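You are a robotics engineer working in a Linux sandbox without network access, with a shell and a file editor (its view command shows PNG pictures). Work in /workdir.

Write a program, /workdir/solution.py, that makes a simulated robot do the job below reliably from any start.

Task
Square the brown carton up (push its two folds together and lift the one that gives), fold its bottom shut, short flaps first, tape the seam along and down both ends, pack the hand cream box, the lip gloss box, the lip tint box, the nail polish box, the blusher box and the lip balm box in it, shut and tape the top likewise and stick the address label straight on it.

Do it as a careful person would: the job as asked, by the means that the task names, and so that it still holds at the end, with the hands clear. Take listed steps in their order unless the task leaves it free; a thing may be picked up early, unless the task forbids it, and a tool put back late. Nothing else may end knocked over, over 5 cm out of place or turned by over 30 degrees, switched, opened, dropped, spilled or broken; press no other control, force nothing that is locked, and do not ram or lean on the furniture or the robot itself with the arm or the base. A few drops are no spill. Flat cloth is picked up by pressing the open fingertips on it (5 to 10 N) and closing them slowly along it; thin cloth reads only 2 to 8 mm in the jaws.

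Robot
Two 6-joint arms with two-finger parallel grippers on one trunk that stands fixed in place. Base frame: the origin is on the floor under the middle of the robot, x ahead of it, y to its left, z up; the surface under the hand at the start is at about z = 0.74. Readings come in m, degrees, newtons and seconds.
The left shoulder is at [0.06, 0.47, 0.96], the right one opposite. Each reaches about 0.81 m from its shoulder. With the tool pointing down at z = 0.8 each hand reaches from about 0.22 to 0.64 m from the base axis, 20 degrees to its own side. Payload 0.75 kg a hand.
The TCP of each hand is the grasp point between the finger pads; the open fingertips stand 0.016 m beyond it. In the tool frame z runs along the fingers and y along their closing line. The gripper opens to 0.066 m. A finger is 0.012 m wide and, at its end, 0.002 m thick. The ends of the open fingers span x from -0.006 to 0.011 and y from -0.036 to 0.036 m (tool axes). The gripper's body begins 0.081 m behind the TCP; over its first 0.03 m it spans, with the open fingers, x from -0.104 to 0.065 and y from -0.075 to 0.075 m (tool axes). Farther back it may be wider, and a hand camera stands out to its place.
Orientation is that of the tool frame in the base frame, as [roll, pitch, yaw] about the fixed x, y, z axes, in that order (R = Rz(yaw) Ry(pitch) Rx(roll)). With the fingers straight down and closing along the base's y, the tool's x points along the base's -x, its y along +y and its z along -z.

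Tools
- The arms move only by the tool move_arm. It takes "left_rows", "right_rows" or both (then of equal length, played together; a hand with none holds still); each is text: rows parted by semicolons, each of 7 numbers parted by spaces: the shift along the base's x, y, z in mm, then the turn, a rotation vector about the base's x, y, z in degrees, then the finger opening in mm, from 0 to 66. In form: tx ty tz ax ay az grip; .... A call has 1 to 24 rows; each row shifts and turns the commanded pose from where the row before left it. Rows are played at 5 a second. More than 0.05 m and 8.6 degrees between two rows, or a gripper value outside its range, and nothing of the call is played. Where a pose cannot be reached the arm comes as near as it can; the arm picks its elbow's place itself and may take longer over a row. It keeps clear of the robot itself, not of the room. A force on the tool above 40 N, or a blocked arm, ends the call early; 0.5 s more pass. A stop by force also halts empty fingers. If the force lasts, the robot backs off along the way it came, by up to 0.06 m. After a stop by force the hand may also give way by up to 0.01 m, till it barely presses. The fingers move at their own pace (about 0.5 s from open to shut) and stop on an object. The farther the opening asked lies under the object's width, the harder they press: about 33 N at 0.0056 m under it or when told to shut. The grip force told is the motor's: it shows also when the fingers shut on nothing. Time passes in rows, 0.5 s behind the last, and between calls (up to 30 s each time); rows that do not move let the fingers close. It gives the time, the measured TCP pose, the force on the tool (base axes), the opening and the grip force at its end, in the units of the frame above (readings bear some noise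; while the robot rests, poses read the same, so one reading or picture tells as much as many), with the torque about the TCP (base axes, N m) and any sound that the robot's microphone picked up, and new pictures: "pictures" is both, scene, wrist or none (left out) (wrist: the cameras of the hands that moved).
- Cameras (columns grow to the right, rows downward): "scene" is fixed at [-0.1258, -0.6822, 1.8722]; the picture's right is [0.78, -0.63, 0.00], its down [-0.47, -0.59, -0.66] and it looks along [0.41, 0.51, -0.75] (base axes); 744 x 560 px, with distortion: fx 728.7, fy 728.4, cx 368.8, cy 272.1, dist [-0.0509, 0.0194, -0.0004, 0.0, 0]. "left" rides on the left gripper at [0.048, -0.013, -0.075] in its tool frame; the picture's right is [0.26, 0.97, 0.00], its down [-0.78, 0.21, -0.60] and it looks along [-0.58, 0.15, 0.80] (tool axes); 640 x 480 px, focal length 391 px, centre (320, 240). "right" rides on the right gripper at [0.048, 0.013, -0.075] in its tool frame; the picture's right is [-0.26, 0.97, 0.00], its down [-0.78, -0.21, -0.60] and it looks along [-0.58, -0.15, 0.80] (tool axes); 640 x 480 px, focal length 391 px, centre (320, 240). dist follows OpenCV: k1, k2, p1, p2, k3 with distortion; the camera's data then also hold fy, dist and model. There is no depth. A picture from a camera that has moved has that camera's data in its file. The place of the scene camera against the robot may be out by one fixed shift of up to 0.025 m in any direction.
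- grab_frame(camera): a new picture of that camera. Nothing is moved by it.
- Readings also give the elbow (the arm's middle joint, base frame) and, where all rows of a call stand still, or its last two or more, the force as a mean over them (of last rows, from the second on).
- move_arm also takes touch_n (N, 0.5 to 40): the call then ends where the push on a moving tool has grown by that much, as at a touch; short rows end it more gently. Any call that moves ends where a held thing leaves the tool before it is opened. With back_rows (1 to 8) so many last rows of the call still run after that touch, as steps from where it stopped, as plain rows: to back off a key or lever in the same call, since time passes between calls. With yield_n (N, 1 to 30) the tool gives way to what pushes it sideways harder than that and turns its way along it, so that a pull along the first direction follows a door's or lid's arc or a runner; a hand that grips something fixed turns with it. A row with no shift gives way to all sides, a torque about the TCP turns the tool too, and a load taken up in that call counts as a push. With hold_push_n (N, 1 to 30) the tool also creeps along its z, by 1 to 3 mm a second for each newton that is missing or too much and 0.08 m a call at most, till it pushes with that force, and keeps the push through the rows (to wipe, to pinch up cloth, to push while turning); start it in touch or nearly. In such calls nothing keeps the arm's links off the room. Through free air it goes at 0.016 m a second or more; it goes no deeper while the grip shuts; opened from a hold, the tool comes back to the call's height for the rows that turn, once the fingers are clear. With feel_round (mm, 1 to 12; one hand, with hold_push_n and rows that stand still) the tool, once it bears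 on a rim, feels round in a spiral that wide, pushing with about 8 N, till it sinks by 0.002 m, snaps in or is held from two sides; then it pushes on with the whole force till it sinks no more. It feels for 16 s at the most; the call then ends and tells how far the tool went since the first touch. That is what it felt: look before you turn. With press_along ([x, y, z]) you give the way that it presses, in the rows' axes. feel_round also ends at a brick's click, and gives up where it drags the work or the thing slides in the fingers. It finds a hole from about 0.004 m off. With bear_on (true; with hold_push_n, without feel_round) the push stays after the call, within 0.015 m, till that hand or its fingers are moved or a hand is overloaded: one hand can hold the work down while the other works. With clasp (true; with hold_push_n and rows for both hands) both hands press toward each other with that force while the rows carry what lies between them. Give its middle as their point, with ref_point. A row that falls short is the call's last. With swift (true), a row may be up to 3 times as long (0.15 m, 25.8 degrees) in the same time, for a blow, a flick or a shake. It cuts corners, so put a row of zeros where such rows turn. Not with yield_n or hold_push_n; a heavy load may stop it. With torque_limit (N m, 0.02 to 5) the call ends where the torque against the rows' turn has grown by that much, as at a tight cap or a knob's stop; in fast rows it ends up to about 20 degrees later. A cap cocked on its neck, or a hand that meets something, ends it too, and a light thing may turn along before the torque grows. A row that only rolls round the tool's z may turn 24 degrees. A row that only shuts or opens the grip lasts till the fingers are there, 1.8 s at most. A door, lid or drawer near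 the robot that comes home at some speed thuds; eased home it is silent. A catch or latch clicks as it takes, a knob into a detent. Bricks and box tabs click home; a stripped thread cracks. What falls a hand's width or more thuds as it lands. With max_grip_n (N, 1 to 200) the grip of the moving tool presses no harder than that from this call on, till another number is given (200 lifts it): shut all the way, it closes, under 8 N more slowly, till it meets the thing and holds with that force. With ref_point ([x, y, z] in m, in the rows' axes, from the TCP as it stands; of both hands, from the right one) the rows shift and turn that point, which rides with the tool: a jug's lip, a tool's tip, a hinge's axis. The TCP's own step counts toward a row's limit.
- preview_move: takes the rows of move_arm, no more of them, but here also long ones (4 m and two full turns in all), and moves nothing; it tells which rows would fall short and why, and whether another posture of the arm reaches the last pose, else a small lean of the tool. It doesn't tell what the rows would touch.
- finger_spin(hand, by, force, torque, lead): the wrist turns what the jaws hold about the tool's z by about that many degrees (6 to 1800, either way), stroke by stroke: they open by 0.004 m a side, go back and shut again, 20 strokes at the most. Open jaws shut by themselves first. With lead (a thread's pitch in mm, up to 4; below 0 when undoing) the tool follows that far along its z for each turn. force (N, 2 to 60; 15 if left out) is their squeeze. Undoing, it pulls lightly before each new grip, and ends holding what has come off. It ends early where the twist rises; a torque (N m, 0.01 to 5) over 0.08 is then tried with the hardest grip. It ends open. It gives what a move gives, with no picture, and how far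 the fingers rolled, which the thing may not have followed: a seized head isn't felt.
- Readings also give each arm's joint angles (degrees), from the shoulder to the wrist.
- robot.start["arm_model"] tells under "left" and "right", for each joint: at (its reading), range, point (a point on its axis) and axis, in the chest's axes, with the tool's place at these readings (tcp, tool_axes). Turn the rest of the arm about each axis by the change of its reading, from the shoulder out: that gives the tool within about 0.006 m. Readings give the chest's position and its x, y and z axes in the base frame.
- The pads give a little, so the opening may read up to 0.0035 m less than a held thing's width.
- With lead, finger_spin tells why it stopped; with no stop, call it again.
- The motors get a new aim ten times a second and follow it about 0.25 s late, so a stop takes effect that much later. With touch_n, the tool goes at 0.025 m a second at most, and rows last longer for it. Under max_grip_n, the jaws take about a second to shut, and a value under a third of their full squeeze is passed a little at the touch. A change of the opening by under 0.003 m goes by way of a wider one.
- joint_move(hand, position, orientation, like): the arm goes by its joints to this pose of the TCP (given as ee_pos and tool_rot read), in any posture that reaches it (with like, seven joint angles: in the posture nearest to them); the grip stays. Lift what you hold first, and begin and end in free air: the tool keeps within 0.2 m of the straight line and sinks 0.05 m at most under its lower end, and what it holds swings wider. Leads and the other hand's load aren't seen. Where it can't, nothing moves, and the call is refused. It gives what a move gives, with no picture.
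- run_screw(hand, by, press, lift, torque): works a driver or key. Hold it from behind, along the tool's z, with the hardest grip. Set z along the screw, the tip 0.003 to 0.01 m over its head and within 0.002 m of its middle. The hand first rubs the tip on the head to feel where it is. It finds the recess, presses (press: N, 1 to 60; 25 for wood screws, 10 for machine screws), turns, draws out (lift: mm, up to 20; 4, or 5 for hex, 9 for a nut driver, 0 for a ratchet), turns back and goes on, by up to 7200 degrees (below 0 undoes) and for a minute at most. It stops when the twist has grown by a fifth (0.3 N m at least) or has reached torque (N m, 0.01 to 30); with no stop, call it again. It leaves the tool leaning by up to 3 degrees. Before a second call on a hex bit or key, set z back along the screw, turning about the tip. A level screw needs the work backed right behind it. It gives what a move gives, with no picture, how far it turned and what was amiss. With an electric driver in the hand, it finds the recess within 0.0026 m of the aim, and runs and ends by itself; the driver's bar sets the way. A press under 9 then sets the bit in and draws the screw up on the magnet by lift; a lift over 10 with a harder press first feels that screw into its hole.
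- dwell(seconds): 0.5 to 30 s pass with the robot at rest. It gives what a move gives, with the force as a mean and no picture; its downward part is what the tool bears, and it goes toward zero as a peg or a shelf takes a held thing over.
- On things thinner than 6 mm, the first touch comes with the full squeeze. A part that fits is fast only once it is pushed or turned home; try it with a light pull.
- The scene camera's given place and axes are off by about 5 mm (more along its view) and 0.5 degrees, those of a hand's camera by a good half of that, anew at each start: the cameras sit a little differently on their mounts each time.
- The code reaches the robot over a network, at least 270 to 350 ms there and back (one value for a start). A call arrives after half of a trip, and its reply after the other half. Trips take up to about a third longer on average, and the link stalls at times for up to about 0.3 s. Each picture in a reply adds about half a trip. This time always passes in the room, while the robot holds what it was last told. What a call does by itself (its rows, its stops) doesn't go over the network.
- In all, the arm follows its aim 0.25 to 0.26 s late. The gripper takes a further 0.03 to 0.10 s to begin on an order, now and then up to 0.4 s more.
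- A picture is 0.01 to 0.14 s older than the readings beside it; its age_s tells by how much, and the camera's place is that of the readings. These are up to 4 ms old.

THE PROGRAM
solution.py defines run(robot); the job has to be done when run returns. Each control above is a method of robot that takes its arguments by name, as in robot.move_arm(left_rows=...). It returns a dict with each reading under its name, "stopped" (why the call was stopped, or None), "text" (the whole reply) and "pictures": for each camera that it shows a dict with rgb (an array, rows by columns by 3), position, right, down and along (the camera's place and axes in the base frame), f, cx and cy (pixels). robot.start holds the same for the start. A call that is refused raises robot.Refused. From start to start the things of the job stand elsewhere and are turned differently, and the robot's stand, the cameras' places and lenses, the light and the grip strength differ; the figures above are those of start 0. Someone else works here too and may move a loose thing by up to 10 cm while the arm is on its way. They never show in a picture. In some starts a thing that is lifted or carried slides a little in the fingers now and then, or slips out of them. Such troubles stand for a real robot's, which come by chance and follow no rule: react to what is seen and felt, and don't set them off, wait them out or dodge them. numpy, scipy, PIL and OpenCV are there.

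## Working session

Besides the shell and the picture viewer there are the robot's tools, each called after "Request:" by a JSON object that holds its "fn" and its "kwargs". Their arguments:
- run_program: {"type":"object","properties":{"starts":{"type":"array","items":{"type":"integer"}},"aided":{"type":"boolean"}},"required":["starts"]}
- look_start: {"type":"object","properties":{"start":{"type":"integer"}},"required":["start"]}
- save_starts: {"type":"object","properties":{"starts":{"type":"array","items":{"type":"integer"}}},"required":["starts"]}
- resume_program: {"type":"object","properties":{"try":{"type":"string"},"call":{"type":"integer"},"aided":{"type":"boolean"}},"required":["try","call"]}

Start 0 reads:
time_s: 0.0
left_ee_pos: [0.3679, 0.3274, 1.072]
left_tool_rot: [179.7, -0.8, -180.0]
left_ft_force: [-0.5, 0.9, -1.4]
left_torque: [0.01, -0.05, 0.03]
left_width: 0.0658
left_grip_force: 0.0
left_joint angles: [24.8, -3.2, 0.0, 91.5, 0.1, 92.6, 24.7]
left_elbow: [0.1014, 0.4505, 1.2637]
right_ee_pos: [0.3519, -0.0065, 0.9534]
right_tool_rot: [-179.1, -0.5, -179.7]
right_ft_force: [0.1, -0.3, 0.2]
right_torque: [0.03, 0.0, 0.0]
right_width: 0.0661
right_grip_force: 0.0
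right_joint angles: [57.8, 44.1, 0.0, 42.2, 0.0, 94.7, 57.4]
right_elbow: [0.194, -0.2584, 1.1334]
chest position: [-0.0, -0.0001, 0.96]
chest axes: [[1.0, 0.0004, 0.0], [-0.0004, 1.0, 0.0], [0.0, 0.0, 1.0]]
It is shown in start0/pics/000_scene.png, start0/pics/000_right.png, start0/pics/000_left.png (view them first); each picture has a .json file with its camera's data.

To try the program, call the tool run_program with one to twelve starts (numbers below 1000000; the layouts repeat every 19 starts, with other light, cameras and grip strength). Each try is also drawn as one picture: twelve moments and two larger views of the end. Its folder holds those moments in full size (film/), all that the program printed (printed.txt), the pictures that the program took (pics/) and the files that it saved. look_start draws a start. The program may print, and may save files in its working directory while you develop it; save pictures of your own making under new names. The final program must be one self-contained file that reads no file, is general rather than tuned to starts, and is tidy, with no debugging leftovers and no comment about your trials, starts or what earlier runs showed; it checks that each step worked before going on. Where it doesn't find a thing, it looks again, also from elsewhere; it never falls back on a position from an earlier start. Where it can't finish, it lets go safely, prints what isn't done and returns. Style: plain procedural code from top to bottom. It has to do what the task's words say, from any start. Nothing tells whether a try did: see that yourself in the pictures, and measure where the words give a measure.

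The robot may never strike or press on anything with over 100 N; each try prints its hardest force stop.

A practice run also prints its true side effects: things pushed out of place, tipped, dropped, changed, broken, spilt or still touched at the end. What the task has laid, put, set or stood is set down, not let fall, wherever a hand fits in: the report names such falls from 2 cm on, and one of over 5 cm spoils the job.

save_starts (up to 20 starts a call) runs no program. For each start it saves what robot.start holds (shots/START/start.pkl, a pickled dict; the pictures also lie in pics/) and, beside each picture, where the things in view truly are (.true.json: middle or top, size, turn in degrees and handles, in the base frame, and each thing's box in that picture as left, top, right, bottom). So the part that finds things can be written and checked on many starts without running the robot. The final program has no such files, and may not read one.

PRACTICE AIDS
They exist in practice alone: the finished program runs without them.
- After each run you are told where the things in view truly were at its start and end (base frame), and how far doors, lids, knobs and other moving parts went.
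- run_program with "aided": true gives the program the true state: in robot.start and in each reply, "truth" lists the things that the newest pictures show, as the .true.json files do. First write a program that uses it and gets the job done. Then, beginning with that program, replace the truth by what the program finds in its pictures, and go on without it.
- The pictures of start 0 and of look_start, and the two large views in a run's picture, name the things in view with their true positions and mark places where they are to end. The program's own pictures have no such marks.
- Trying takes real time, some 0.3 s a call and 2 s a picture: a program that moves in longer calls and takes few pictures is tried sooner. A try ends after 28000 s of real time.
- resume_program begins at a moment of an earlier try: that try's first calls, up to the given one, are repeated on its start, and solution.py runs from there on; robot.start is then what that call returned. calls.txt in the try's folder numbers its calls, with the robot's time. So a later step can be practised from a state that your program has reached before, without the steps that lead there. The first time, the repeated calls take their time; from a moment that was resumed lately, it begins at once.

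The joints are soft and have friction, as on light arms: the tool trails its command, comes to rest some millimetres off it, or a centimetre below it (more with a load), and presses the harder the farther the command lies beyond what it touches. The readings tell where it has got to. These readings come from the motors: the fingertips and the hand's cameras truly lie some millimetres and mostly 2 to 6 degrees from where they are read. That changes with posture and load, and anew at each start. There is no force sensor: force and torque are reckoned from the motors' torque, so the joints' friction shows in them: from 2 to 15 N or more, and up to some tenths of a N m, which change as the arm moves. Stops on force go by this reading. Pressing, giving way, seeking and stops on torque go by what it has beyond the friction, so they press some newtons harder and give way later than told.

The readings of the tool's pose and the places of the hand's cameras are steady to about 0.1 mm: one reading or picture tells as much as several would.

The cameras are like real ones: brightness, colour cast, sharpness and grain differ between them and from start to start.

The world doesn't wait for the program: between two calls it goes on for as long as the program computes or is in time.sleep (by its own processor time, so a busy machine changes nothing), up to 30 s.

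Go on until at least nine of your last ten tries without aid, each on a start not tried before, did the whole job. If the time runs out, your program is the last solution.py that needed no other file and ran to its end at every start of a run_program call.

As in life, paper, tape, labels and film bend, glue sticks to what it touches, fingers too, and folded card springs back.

```bash
cd /workdir; ls -laR . | head -50; cat start0/pics/*.json; nproc; free -g; python3 -c "import numpy, scipy, cv2, PIL; print(numpy.__version__, scipy.__version__, cv2.__version__, PIL.__version__)"
```

```text
.:
total 16
drwxr-xr-x  4 agent agent 4096 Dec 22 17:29 .
drwxr-xr-x 22 root  root  4096 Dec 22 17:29 ..
drwxr-xr-x  2 agent agent 4096 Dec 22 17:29 pics
drwxr-xr-x  3 agent agent 4096 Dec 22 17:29 start0

./pics:
total 8
drwxr-xr-x 2 agent agent 4096 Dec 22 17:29 .
drwxr-xr-x 4 agent agent 4096 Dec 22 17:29 ..

./start0:
total 12
drwxr-xr-x 3 agent agent 4096 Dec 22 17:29 .
drwxr-xr-x 4 agent agent 4096 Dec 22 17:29 ..
drwxr-xr-x 2 agent agent 4096 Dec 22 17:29 pics

./start0/pics:
total 1292
drwxr-xr-x 2 agent agent   4096 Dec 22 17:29 .
drwxr-xr-x 3 agent agent   4096 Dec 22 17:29 ..
-rw-r--r-- 1 agent agent    197 Jan  1  1970 000_left.json
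-rw-r--r-- 1 agent agent 403092 Jan  1  1970 000_left.png
-rw-r--r-- 1 agent agent    197 Jan  1  1970 000_right.json
-rw-r--r-- 1 agent agent 350390 Jan  1  1970 000_right.png
-rw-r--r-- 1 agent agent    274 Jan  1  1970 000_scene.json
-rw-r--r-- 1 agent agent 542829 Jan  1  1970 000_scene.png
{"position": [0.3206, 0.3138, 1.1476], "right": [-0.2543, 0.9671, 0.0086], "down": [0.7834, 0.2009, 0.5882], "along": [0.5671, 0.1563, -0.8087], "f": 390.8, "cx": 320.0, "cy": 240.0, "age_s": 0.08}{"position": [0.3045, 0.0065, 1.0284], "right": [0.2514, 0.9678, -0.0158], "down": [0.7806, -0.1931, 0.5945], "along": [0.5722, -0.1618, -0.804], "f": 390.8, "cx": 320.0, "cy": 240.0, "age_s": 0.1}{"position": [-0.1258, -0.6822, 1.8722], "right": [0.7797, -0.6262, 0.0], "down": [-0.4707, -0.586, -0.6596], "along": [0.413, 0.5142, -0.7516], "f": 728.7, "cx": 368.8, "cy": 272.1, "fy": 728.4, "dist": [-0.0509, 0.0194, -0.0004, 0.0, 0], "model": "radial", "age_s": 0.088}2
               total        used        free      shared  buff/cache   available
Mem:               3           0           3           0           0           3
Swap:              0           0           0
2.3.5 1.16.1 4.12.0 12.3.0
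```

View /workdir/start0/pics/000_scene.png

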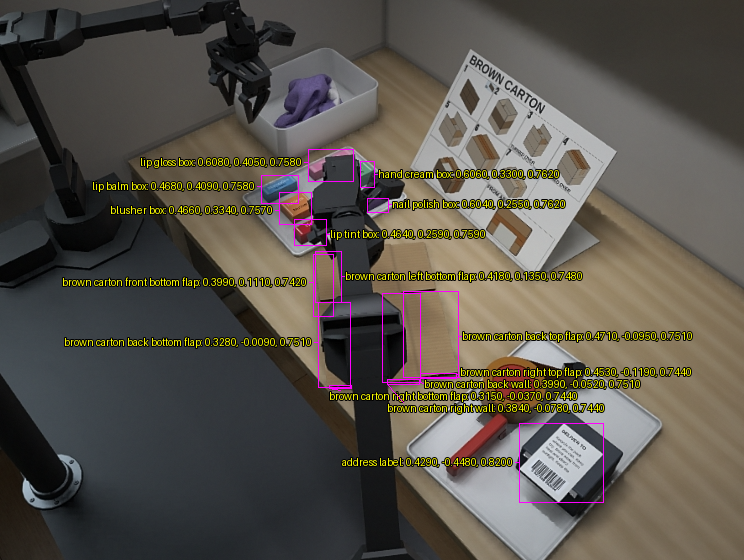

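View /workdir/start0/pics/000_right.png

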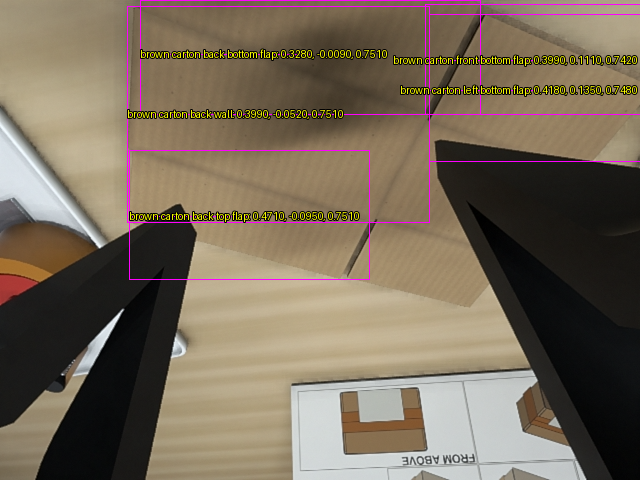

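View /workdir/start0/pics/000_left.png

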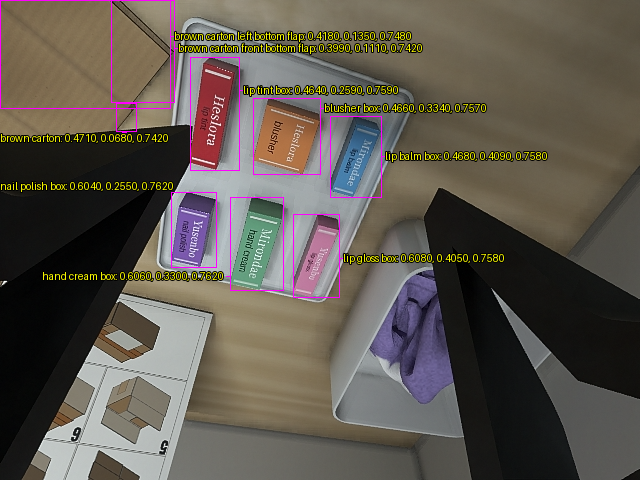

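Request:
{"fn": "save_starts", "kwargs": {"starts": [0,1,2,3,4,5,6,7,8,9,10,11,12,13,14,15,16,17,18]}}

```text
shots/0: start.pkl, pics/000_scene.true.json, pics/000_right.true.json, pics/000_left.true.json
shots/1: start.pkl, pics/000_scene.true.json, pics/000_right.true.json, pics/000_left.true.json
shots/2: start.pkl, pics/000_scene.true.json, pics/000_right.true.json, pics/000_left.true.json
shots/3: start.pkl, pics/000_scene.true.json, pics/000_right.true.json, pics/000_left.true.json
shots/4: start.pkl, pics/000_scene.true.json, pics/000_right.true.json, pics/000_left.true.json
shots/5: start.pkl, pics/000_scene.true.json, pics/000_right.true.json, pics/000_left.true.json
shots/6: start.pkl, pics/000_scene.true.json, pics/000_right.true.json, pics/000_left.true.json
shots/7: start.pkl, pics/000_scene.true.json, pics/000_right.true.json, pics/000_left.true.json
shots/8: start.pkl, pics/000_scene.true.json, pics/000_right.true.json, pics/000_left.true.json
shots/9: start.pkl, pics/000_scene.true.json, pics/000_right.true.json, pics/000_left.true.json
shots/10: start.pkl, pics/000_scene.true.json, pics/000_right.true.json, pics/000_left.true.json
shots/11: start.pkl, pics/000_scene.true.json, pics/000_right.true.json, pics/000_left.true.json
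shots/12: start.pkl, pics/000_scene.true.json, pics/000_right.true.json, pics/000_left.true.json
shots/13: start.pkl, pics/000_scene.true.json, pics/000_right.true.json, pics/000_left.true.json
shots/14: start.pkl, pics/000_scene.true.json, pics/000_right.true.json, pics/000_left.true.json
shots/15: start.pkl, pics/000_scene.true.json, pics/000_right.true.json, pics/000_left.true.json
shots/16: start.pkl, pics/000_scene.true.json, pics/000_right.true.json, pics/000_left.true.json
shots/17: start.pkl, pics/000_scene.true.json, pics/000_right.true.json, pics/000_left.true.json
shots/18: start.pkl, pics/000_scene.true.json, pics/000_right.true.json, pics/000_left.true.json
```

Request:
{"fn": "look_start", "kwargs": {"start": 1}}

```text
time_s: 0.0
left_ee_pos: [0.3469, 0.3532, 1.0293]
left_tool_rot: [179.6, -0.5, 179.9]
left_ft_force: [-0.5, 0.2, -0.6]
left_torque: [0.01, 0.03, 0.02]
left_width: 0.066
left_grip_force: 0.1
left_joint angles: [22.3, -8.6, 0.0, 105.6, -0.2, 83.6, 22.2]
left_elbow: [0.0758, 0.4672, 1.2662]
right_ee_pos: [0.2861, -0.0307, 1.0427]
right_tool_rot: [-179.2, -0.5, -179.7]
right_ft_force: [0.3, -0.1, 0.2]
right_torque: [-0.05, 0.0, 0.0]
right_width: 0.0663
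right_grip_force: 0.1
right_joint angles: [62.8, 30.1, 0.0, 49.7, 0.1, 101.1, 62.5]
right_elbow: [0.1517, -0.2857, 1.1887]
chest position: [-0.0001, 0.0001, 0.9601]
chest axes: [[1.0, 0.0, 0.0], [0.0, 1.0, 0.0], [0.0, 0.0, 1.0]]
pictures: runs/002_start1/pics/000_scene.png, runs/002_start1/pics/000_right.png, runs/002_start1/pics/000_left.png
```

```bash
cd /workdir; ls shots/0 shots/0/pics; cat shots/0/pics/000_scene.true.json; echo; cat shots/0/pics/000_right.true.json; echo; cat shots/0/pics/000_left.true.json; python3 -c "
import pickle
d=pickle.load(open('shots/0/start.pkl','rb'))
for k,v in d.items():
    if k=='pictures':
        for c,p in v.items(): print(c,{a:(b if a!='rgb' else b.shape) for a,b in p.items()})
    else: print(k,v)
"
```

```text
shots/0:
pics
start.pkl

shots/0/pics:
000_left.json
000_left.png
000_left.true.json
000_right.json
000_right.png
000_right.true.json
000_scene.json
000_scene.png
000_scene.true.json
{"time_s": 0.0, "things": [{"name": "brown carton", "centre": [0.471, 0.068, 0.742], "size": [0.2, 0.096, 0.004], "yaw": -121.0, "tilt": 0, "foot_top_z": [0.74, 0.743]}, {"name": "hand cream box", "centre": [0.606, 0.33, 0.762], "size": [0.038, 0.11, 0.034], "yaw": -92.0, "tilt": 0, "foot_top_z": [0.745, 0.779], "box": [360, 161, 374, 187]}, {"name": "lip gloss box", "centre": [0.608, 0.405, 0.758], "size": [0.026, 0.11, 0.026], "yaw": -92.0, "tilt": 0, "foot_top_z": [0.745, 0.771], "box": [308, 149, 353, 181]}, {"name": "lip tint box", "centre": [0.464, 0.259, 0.759], "size": [0.028, 0.1, 0.028], "yaw": -92.0, "tilt": 0, "foot_top_z": [0.745, 0.773], "box": [294, 219, 326, 245]}, {"name": "nail polish box", "centre": [0.604, 0.255, 0.762], "size": [0.034, 0.078, 0.034], "yaw": -92.0, "tilt": 0, "foot_top_z": [0.745, 0.779], "box": [367, 198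, 388, 212]}, {"name": "blusher box", "centre": [0.466, 0.334, 0.757], "size": [0.054, 0.06, 0.024], "yaw": -92.0, "tilt": 0, "foot_top_z": [0.745, 0.769], "box": [279, 192, 311, 224]}, {"name": "lip balm box", "centre": [0.468, 0.409, 0.758], "size": [0.026, 0.078, 0.026], "yaw": -92.0, "tilt": 0, "foot_top_z": [0.745, 0.771], "box": [261, 175, 298, 203]}, {"name": "address label", "centre": [0.429, -0.448, 0.82], "size": [0.076, 0.114, 0.0], "yaw": -85.0, "tilt": 0, "foot_top_z": [0.819, 0.821], "box": [519, 423, 603, 502]}, {"name": "brown carton back bottom flap", "centre": [0.328, -0.009, 0.751], "handles": [[0.288, -0.023, 0.751]], "moves": "turns", "axis": [-0.51, -0.86, 0.0], "pivot": [0.358, -0.027, 0.751], "now": 0.0, "shut_open": [90.0, 0.0], "box": [318, 302, 350, 387]}, {"name": "brown carton back wall", "centre": [0.399, -0.052, 0.751], "moves": "turns", "axis": [-0.86, 0.51, 0.0], "pivot": [0.348, -0.138, 0.749], "now": 178.0, "shut_open": [90.0, 0.0], "box": [382, 293, 420, 382]}, {"name": "brown carton right bottom flap", "centre": [0.315, -0.037, 0.744], "handles": [[0.304, -0.004, 0.743]], "moves": "turns", "axis": [0.51, 0.86, -0.03], "pivot": [0.346, -0.055, 0.744], "now": -0.0, "shut_open": [90.0, 0.0], "box": [329, 385, 351, 388]}, {"name": "brown carton right wall", "centre": [0.384, -0.078, 0.744], "moves": "turns", "axis": [-0.86, 0.51, 0.0], "pivot": [0.42, -0.018, 0.743], "now": 2.0, "shut_open": [90.0, 0.0], "box": [387, 379, 419, 384]}, {"name": "brown carton front bottom flap", "centre": [0.399, 0.111, 0.742], "handles": [[0.393, 0.153, 0.742]], "moves": "turns", "axis": [0.51, 0.86, 0.0], "pivot": [0.43, 0.093, 0.742], "now": 0.0, "shut_open": [90.0, 0.0], "box": [313, 254, 333, 316]}, {"name": "brown carton back top flap", "centre": [0.471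, -0.095, 0.751], "handles": [[0.495, -0.109, 0.751]], "moves": "turns", "axis": [0.51, 0.86, 0.0], "pivot": [0.441, -0.077, 0.751], "now": 0.0, "shut_open": [90.0, 0.0], "box": [403, 291, 458, 377]}, {"name": "brown carton left bottom flap", "centre": [0.418, 0.135, 0.748], "handles": [[0.383, 0.13, 0.749]], "moves": "turns", "axis": [-0.51, -0.86, 0.03], "pivot": [0.449, 0.117, 0.748], "now": 0.0, "shut_open": [90.0, 0.0], "box": [315, 251, 341, 302]}, {"name": "brown carton right top flap", "centre": [0.453, -0.119, 0.744], "handles": [[0.476, -0.133, 0.744]], "moves": "turns", "axis": [-0.51, -0.86, 0.03], "pivot": [0.422, -0.101, 0.744], "now": -0.0, "shut_open": [90.0, 0.0], "box": [420, 373, 456, 378]}]}
{"time_s": 0.0, "things": [{"name": "brown carton", "centre": [0.471, 0.068, 0.742], "size": [0.2, 0.096, 0.004], "yaw": -121.0, "tilt": 0, "foot_top_z": [0.74, 0.743]}, {"name": "hand cream box", "centre": [0.606, 0.33, 0.762], "size": [0.038, 0.11, 0.034], "yaw": -92.0, "tilt": 0, "foot_top_z": [0.745, 0.779]}, {"name": "lip gloss box", "centre": [0.608, 0.405, 0.758], "size": [0.026, 0.11, 0.026], "yaw": -92.0, "tilt": 0, "foot_top_z": [0.745, 0.771]}, {"name": "lip tint box", "centre": [0.464, 0.259, 0.759], "size": [0.028, 0.1, 0.028], "yaw": -92.0, "tilt": 0, "foot_top_z": [0.745, 0.773]}, {"name": "nail polish box", "centre": [0.604, 0.255, 0.762], "size": [0.034, 0.078, 0.034], "yaw": -92.0, "tilt": 0, "foot_top_z": [0.745, 0.779]}, {"name": "blusher box", "centre": [0.466, 0.334, 0.757], "size": [0.054, 0.06, 0.024], "yaw": -92.0, "tilt": 0, "foot_top_z": [0.745, 0.769]}, {"name": "lip balm box", "centre": [0.468, 0.409, 0.758], "size": [0.026, 0.078, 0.026], "yaw": -92.0, "tilt": 0, "foot_top_z": [0.745, 0.771]}, {"name": "address label", "centre": [0.429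, -0.448, 0.82], "size": [0.076, 0.114, 0.0], "yaw": -85.0, "tilt": 0, "foot_top_z": [0.819, 0.821]}, {"name": "brown carton back bottom flap", "centre": [0.328, -0.009, 0.751], "handles": [[0.288, -0.023, 0.751]], "moves": "turns", "axis": [-0.51, -0.86, 0.0], "pivot": [0.358, -0.027, 0.751], "now": 0.0, "shut_open": [90.0, 0.0], "box": [140, 0, 480, 114]}, {"name": "brown carton back wall", "centre": [0.399, -0.052, 0.751], "moves": "turns", "axis": [-0.86, 0.51, 0.0], "pivot": [0.348, -0.138, 0.749], "now": 178.0, "shut_open": [90.0, 0.0], "box": [127, 6, 429, 222]}, {"name": "brown carton right bottom flap", "centre": [0.315, -0.037, 0.744], "handles": [[0.304, -0.004, 0.743]], "moves": "turns", "axis": [0.51, 0.86, -0.03], "pivot": [0.346, -0.055, 0.744], "now": -0.0, "shut_open": [90.0, 0.0]}, {"name": "brown carton right wall", "centre": [0.384, -0.078, 0.744], "moves": "turns", "axis": [-0.86, 0.51, 0.0], "pivot": [0.42, -0.018, 0.743], "now": 2.0, "shut_open": [90.0, 0.0]}, {"name": "brown carton front bottom flap", "centre": [0.399, 0.111, 0.742], "handles": [[0.393, 0.153, 0.742]], "moves": "turns", "axis": [0.51, 0.86, 0.0], "pivot": [0.43, 0.093, 0.742], "now": 0.0, "shut_open": [90.0, 0.0], "box": [425, 4, 640, 114]}, {"name": "brown carton back top flap", "centre": [0.471, -0.095, 0.751], "handles": [[0.495, -0.109, 0.751]], "moves": "turns", "axis": [0.51, 0.86, 0.0], "pivot": [0.441, -0.077, 0.751], "now": 0.0, "shut_open": [90.0, 0.0], "box": [129, 150, 369, 279]}, {"name": "brown carton left bottom flap", "centre": [0.418, 0.135, 0.748], "handles": [[0.383, 0.13, 0.749]], "moves": "turns", "axis": [-0.51, -0.86, 0.03], "pivot": [0.449, 0.117, 0.748], "now": 0.0, "shut_open": [90.0, 0.0], "box": [429, 14, 640, 161]}, {"name": "brown carton right top flap",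 "centre": [0.453, -0.119, 0.744], "handles": [[0.476, -0.133, 0.744]], "moves": "turns", "axis": [-0.51, -0.86, 0.03], "pivot": [0.422, -0.101, 0.744], "now": -0.0, "shut_open": [90.0, 0.0]}]}
{"time_s": 0.0, "things": [{"name": "brown carton", "centre": [0.471, 0.068, 0.742], "size": [0.2, 0.096, 0.004], "yaw": -121.0, "tilt": 0, "foot_top_z": [0.74, 0.743], "box": [116, 103, 136, 131]}, {"name": "hand cream box", "centre": [0.606, 0.33, 0.762], "size": [0.038, 0.11, 0.034], "yaw": -92.0, "tilt": 0, "foot_top_z": [0.745, 0.779], "box": [230, 197, 283, 290]}, {"name": "lip gloss box", "centre": [0.608, 0.405, 0.758], "size": [0.026, 0.11, 0.026], "yaw": -92.0, "tilt": 0, "foot_top_z": [0.745, 0.771], "box": [293, 214, 339, 297]}, {"name": "lip tint box", "centre": [0.464, 0.259, 0.759], "size": [0.028, 0.1, 0.028], "yaw": -92.0, "tilt": 0, "foot_top_z": [0.745, 0.773], "box": [190, 57, 239, 170]}, {"name": "nail polish box", "centre": [0.604, 0.255, 0.762], "size": [0.034, 0.078, 0.034], "yaw": -92.0, "tilt": 0, "foot_top_z": [0.745, 0.779], "box": [171, 192, 216, 267]}, {"name": "blusher box", "centre": [0.466, 0.334, 0.757], "size": [0.054, 0.06, 0.024], "yaw": -92.0, "tilt": 0, "foot_top_z": [0.745, 0.769], "box": [253, 98, 320, 174]}, {"name": "lip balm box", "centre": [0.468, 0.409, 0.758], "size": [0.026, 0.078, 0.026], "yaw": -92.0, "tilt": 0, "foot_top_z": [0.745, 0.771], "box": [330, 116, 381, 197]}, {"name": "address label", "centre": [0.429, -0.448, 0.82], "size": [0.076, 0.114, 0.0], "yaw": -85.0, "tilt": 0, "foot_top_z": [0.819, 0.821]}, {"name": "brown carton back bottom flap", "centre": [0.328, -0.009, 0.751], "handles": [[0.288, -0.023, 0.751]], "moves": "turns", "axis": [-0.51, -0.86, 0.0], "pivot": [0.358, -0.027, 0.751], "now": 0.0, "shut_open": [90.0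, 0.0]}, {"name": "brown carton back wall", "centre": [0.399, -0.052, 0.751], "moves": "turns", "axis": [-0.86, 0.51, 0.0], "pivot": [0.348, -0.138, 0.749], "now": 178.0, "shut_open": [90.0, 0.0]}, {"name": "brown carton right bottom flap", "centre": [0.315, -0.037, 0.744], "handles": [[0.304, -0.004, 0.743]], "moves": "turns", "axis": [0.51, 0.86, -0.03], "pivot": [0.346, -0.055, 0.744], "now": -0.0, "shut_open": [90.0, 0.0]}, {"name": "brown carton right wall", "centre": [0.384, -0.078, 0.744], "moves": "turns", "axis": [-0.86, 0.51, 0.0], "pivot": [0.42, -0.018, 0.743], "now": 2.0, "shut_open": [90.0, 0.0]}, {"name": "brown carton front bottom flap", "centre": [0.399, 0.111, 0.742], "handles": [[0.393, 0.153, 0.742]], "moves": "turns", "axis": [0.51, 0.86, 0.0], "pivot": [0.43, 0.093, 0.742], "now": 0.0, "shut_open": [90.0, 0.0], "box": [111, 0, 174, 102]}, {"name": "brown carton back top flap", "centre": [0.471, -0.095, 0.751], "handles": [[0.495, -0.109, 0.751]], "moves": "turns", "axis": [0.51, 0.86, 0.0], "pivot": [0.441, -0.077, 0.751], "now": 0.0, "shut_open": [90.0, 0.0]}, {"name": "brown carton left bottom flap", "centre": [0.418, 0.135, 0.748], "handles": [[0.383, 0.13, 0.749]], "moves": "turns", "axis": [-0.51, -0.86, 0.03], "pivot": [0.449, 0.117, 0.748], "now": 0.0, "shut_open": [90.0, 0.0], "box": [0, 0, 170, 108]}, {"name": "brown carton right top flap", "centre": [0.453, -0.119, 0.744], "handles": [[0.476, -0.133, 0.744]], "moves": "turns", "axis": [-0.51, -0.86, 0.03], "pivot": [0.422, -0.101, 0.744], "now": -0.0, "shut_open": [90.0, 0.0]}]}stopped None
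text time_s: 0.0
left_ee_pos: [0.3679, 0.3274, 1.072]
left_tool_rot: [179.7, -0.8, -180.0]
left_ft_force: [-0.5, 0.9, -1.4]
left_torque: [0.01, -0.05, 0.03]
left_width: 0.0658
left_grip_force: 0.0
left_joint angles: [24.8, -3.2, 0.0, 91.5, 0.1, 92.6, 24.7]
left_elbow: [0.1014, 0.4505, 1.2637]
right_ee_pos: [0.3519, -0.0065, 0.9534]
right_tool_rot: [-179.1, -0.5, -179.7]
right_ft_force: [0.1, -0.3, 0.2]
right_torque: [0.03, 0.0, 0.0]
right_width: 0.0661
right_grip_force: 0.0
right_joint angles: [57.8, 44.1, 0.0, 42.2, 0.0, 94.7, 57.4]
right_elbow: [0.194, -0.2584, 1.1334]
chest position: [-0.0, -0.0001, 0.96]
chest axes: [[1.0, 0.0004, 0.0], [-0.0004, 1.0, 0.0], [0.0, 0.0, 1.0]]
time_s 0.0
left_ee_pos [0.3679, 0.3274, 1.072]
left_tool_rot [179.7, -0.8, -180.0]
left_ft_force [-0.5, 0.9, -1.4]
left_torque [0.01, -0.05, 0.03]
left_width 0.0658
left_grip_force 0.0
left_joint angles [24.8, -3.2, 0.0, 91.5, 0.1, 92.6, 24.7]
left_elbow [0.1014, 0.4505, 1.2637]
right_ee_pos [0.3519, -0.0065, 0.9534]
right_tool_rot [-179.1, -0.5, -179.7]
right_ft_force [0.1, -0.3, 0.2]
right_torque [0.03, 0.0, 0.0]
right_width 0.0661
right_grip_force 0.0
right_joint angles [57.8, 44.1, 0.0, 42.2, 0.0, 94.7, 57.4]
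right_elbow [0.194, -0.2584, 1.1334]
chest position [-0.0, -0.0001, 0.96]
chest axes [[1.0, 0.0004, 0.0], [-0.0004, 1.0, 0.0], [0.0, 0.0, 1.0]]
scene {'position': array([-0.1258, -0.6822,  1.8722]), 'right': array([ 0.7797, -0.6262,  0.    ]), 'down': array([-0.4707, -0.586 , -0.6596]), 'along': array([ 0.413 ,  0.5142, -0.7516]), 'f': 728.7, 'cx': 368.8, 'cy': 272.1, 'fy': 728.4, 'dist': array([-0.0509,  0.0194, -0.0004,  0.    ,  0.    ]), 'model': 'radial', 'age_s': 0.088, 'rgb': (560, 744, 3)}
right {'position': array([0.3045, 0.0065, 1.0284]), 'right': array([ 0.2514,  0.9678, -0.0158]), 'down': array([ 0.7806, -0.1931,  0.5945]), 'along': array([ 0.5722, -0.1618, -0.804 ]), 'f': 390.8, 'cx': 320.0, 'cy': 240.0, 'age_s': 0.1, 'rgb': (480, 640, 3)}
left {'position': array([0.3206, 0.3138, 1.1476]), 'right': array([-0.2543,  0.9671,  0.0086]), 'down': array([0.7834, 0.2009, 0.5882]), 'along': array([ 0.5671,  0.1563, -0.8087]), 'f': 390.8, 'cx': 320.0, 'cy': 240.0, 'age_s': 0.08, 'rgb': (480, 640, 3)}
arm_model {'left': {'at': [24.81, -3.18, 0.0, 91.48, 0.1, 92.63, 24.74], 'range': [[-175.0, 175.0], [-104.0, 70.0], [0.0, 0.0], [2.0, 178.0], [-175.0, 175.0], [-105.0, 126.0], [-175.0, 175.0]], 'point': [[0.06, 0.47, -0.048], [0.06, 0.47, 0.0], [0.06, 0.47, 0.0], [0.0988, 0.452, 0.3028], [0.2803, 0.3681, 0.3088], [0.371, 0.3262, 0.3118], [0.3694, 0.3267, 0.207]], 'axis': [[0.0, 0.0, -1.0], [0.4197, 0.9077, 0.0], [0.0, 0.0, 0.0], [0.4197, 0.9077, 0.0], [-0.9073, 0.4195, -0.0298], [0.4197, 0.9076, -0.0017], [0.0153, -0.0052, 0.9999]], 'slides': [False, False, False, False, False, False, False], 'tcp': [0.3681, 0.3272, 0.1121], 'tool_axes': [[-0.9999, 0.0006, 0.0145], [0.0007, 1.0, 0.0052], [-0.0145, 0.0052, -0.9999]]}, 'right': {'at': [57.81, 44.12, 0.0, 42.18, -0.01, 94.71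, 57.44], 'range': [[-175.0, 175.0], [-104.0, 70.0], [0.0, 0.0], [2.0, 178.0], [-175.0, 175.0], [-105.0, 126.0], [-175.0, 175.0]], 'point': [[0.06, -0.47, -0.0481], [0.06, -0.47, 0.0], [0.06, -0.47, 0.0], [0.194, -0.2571, 0.1739], [0.3004, -0.0882, 0.1868], [0.3535, -0.0037, 0.1932], [0.3526, -0.0053, 0.0885]], 'axis': [[0.0, 0.0, 1.0], [-0.8463, 0.5327, 0.0], [0.0, 0.0, 0.0], [-0.8463, 0.5327, 0.0], [0.5316, 0.8445, 0.0645], [-0.8463, 0.5327, -0.0002], [-0.0093, -0.0151, -0.9998]], 'slides': [False, False, False, False, False, False, False], 'tcp': [0.3517, -0.0067, -0.0065], 'tool_axes': [[-0.9999, -0.0056, 0.0086], [-0.0058, 0.9999, -0.015], [-0.0085, -0.0151, -0.9999]]}}
```

View /workdir/runs/002_start1/pics/000_scene.png

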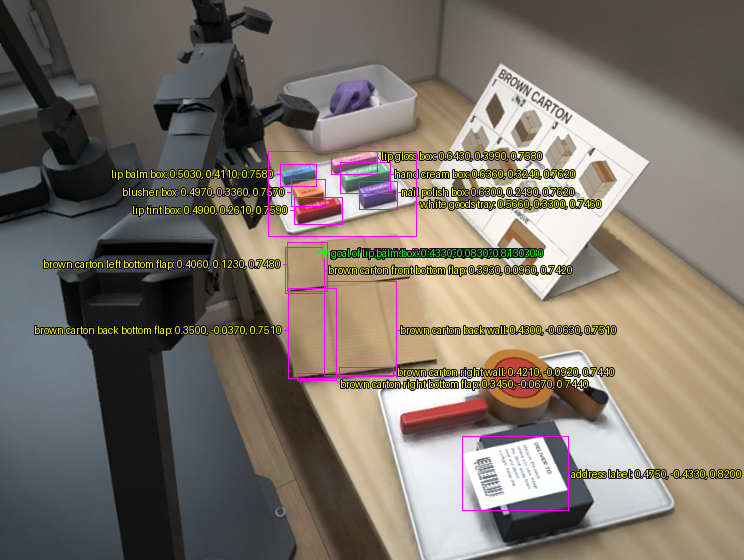

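```bash
cd /workdir; cat > tab.py <<'E'
import json,pickle
import numpy as np
for s in range(19):
    T={}
    for c in ('scene','right','left'):
        for t in json.load(open(f'shots/{s}/pics/000_{c}.true.json'))['things']:
            T[t['name']]=t
    d=pickle.load(open(f'shots/{s}/start.pkl','rb'))
    print('---',s,d['left_ee_pos'],d['right_ee_pos'],d['pictures']['scene']['position'],d['chest position'])
    for n,t in T.items():
        if 'flap' in n or 'wall' in n: continue
        print('   ',n,t['centre'],t.get('size'),t.get('yaw'),t.get('foot_top_z'), {k:v for k,v in t.items() if k not in('name','centre','size','yaw','foot_top_z','box','tilt')})
E
python3 tab.py
python3 -c "
import pickle,numpy as np
from PIL import Image
ims=[pickle.load(open(f'shots/{s}/start.pkl','rb'))['pictures']['scene']['rgb'] for s in range(19)]
for k in range(0,19,6):
    a=ims[k:k+6]
    while len(a)<6:a.append(a[0]*0)
    Image.fromarray(np.vstack([np.hstack(a[:3]),np.hstack(a[3:])])).save(f'/tmp/m{k}.png')
"
```

```text
--- 0 [0.3679, 0.3274, 1.072] [0.3519, -0.0065, 0.9534] [-0.1258 -0.6822  1.8722] [-0.0, -0.0001, 0.96]
    brown carton [0.471, 0.068, 0.742] [0.2, 0.096, 0.004] -121.0 [0.74, 0.743] {}
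    hand cream box [0.606, 0.33, 0.762] [0.038, 0.11, 0.034] -92.0 [0.745, 0.779] {}
    lip gloss box [0.608, 0.405, 0.758] [0.026, 0.11, 0.026] -92.0 [0.745, 0.771] {}
    lip tint box [0.464, 0.259, 0.759] [0.028, 0.1, 0.028] -92.0 [0.745, 0.773] {}
    nail polish box [0.604, 0.255, 0.762] [0.034, 0.078, 0.034] -92.0 [0.745, 0.779] {}
    blusher box [0.466, 0.334, 0.757] [0.054, 0.06, 0.024] -92.0 [0.745, 0.769] {}
    lip balm box [0.468, 0.409, 0.758] [0.026, 0.078, 0.026] -92.0 [0.745, 0.771] {}
    address label [0.429, -0.448, 0.82] [0.076, 0.114, 0.0] -85.0 [0.819, 0.821] {}
--- 1 [0.3469, 0.3532, 1.0293] [0.2861, -0.0307, 1.0427] [ 0.1511 -0.6558  1.5177] [-0.0001, 0.0001, 0.9601]
    brown carton [0.473, 0.07, 0.742] [0.2, 0.096, 0.004] -108.0 [0.74, 0.743] {}
    hand cream box [0.636, 0.324, 0.762] [0.038, 0.11, 0.034] -95.0 [0.745, 0.779] {}Traceback (most recent call last):
  File "/workdir/tab.py", line 12, in <module>
    print('   ',n,t['centre'],t.get('size'),t.get('yaw'),t.get('foot_top_z'), {k:v for k,v in t.items() if k not in('name','centre','size','yaw','foot_top_z','box','tilt')})
                  ~^^^^^^^^^^
KeyError: 'centre'
```

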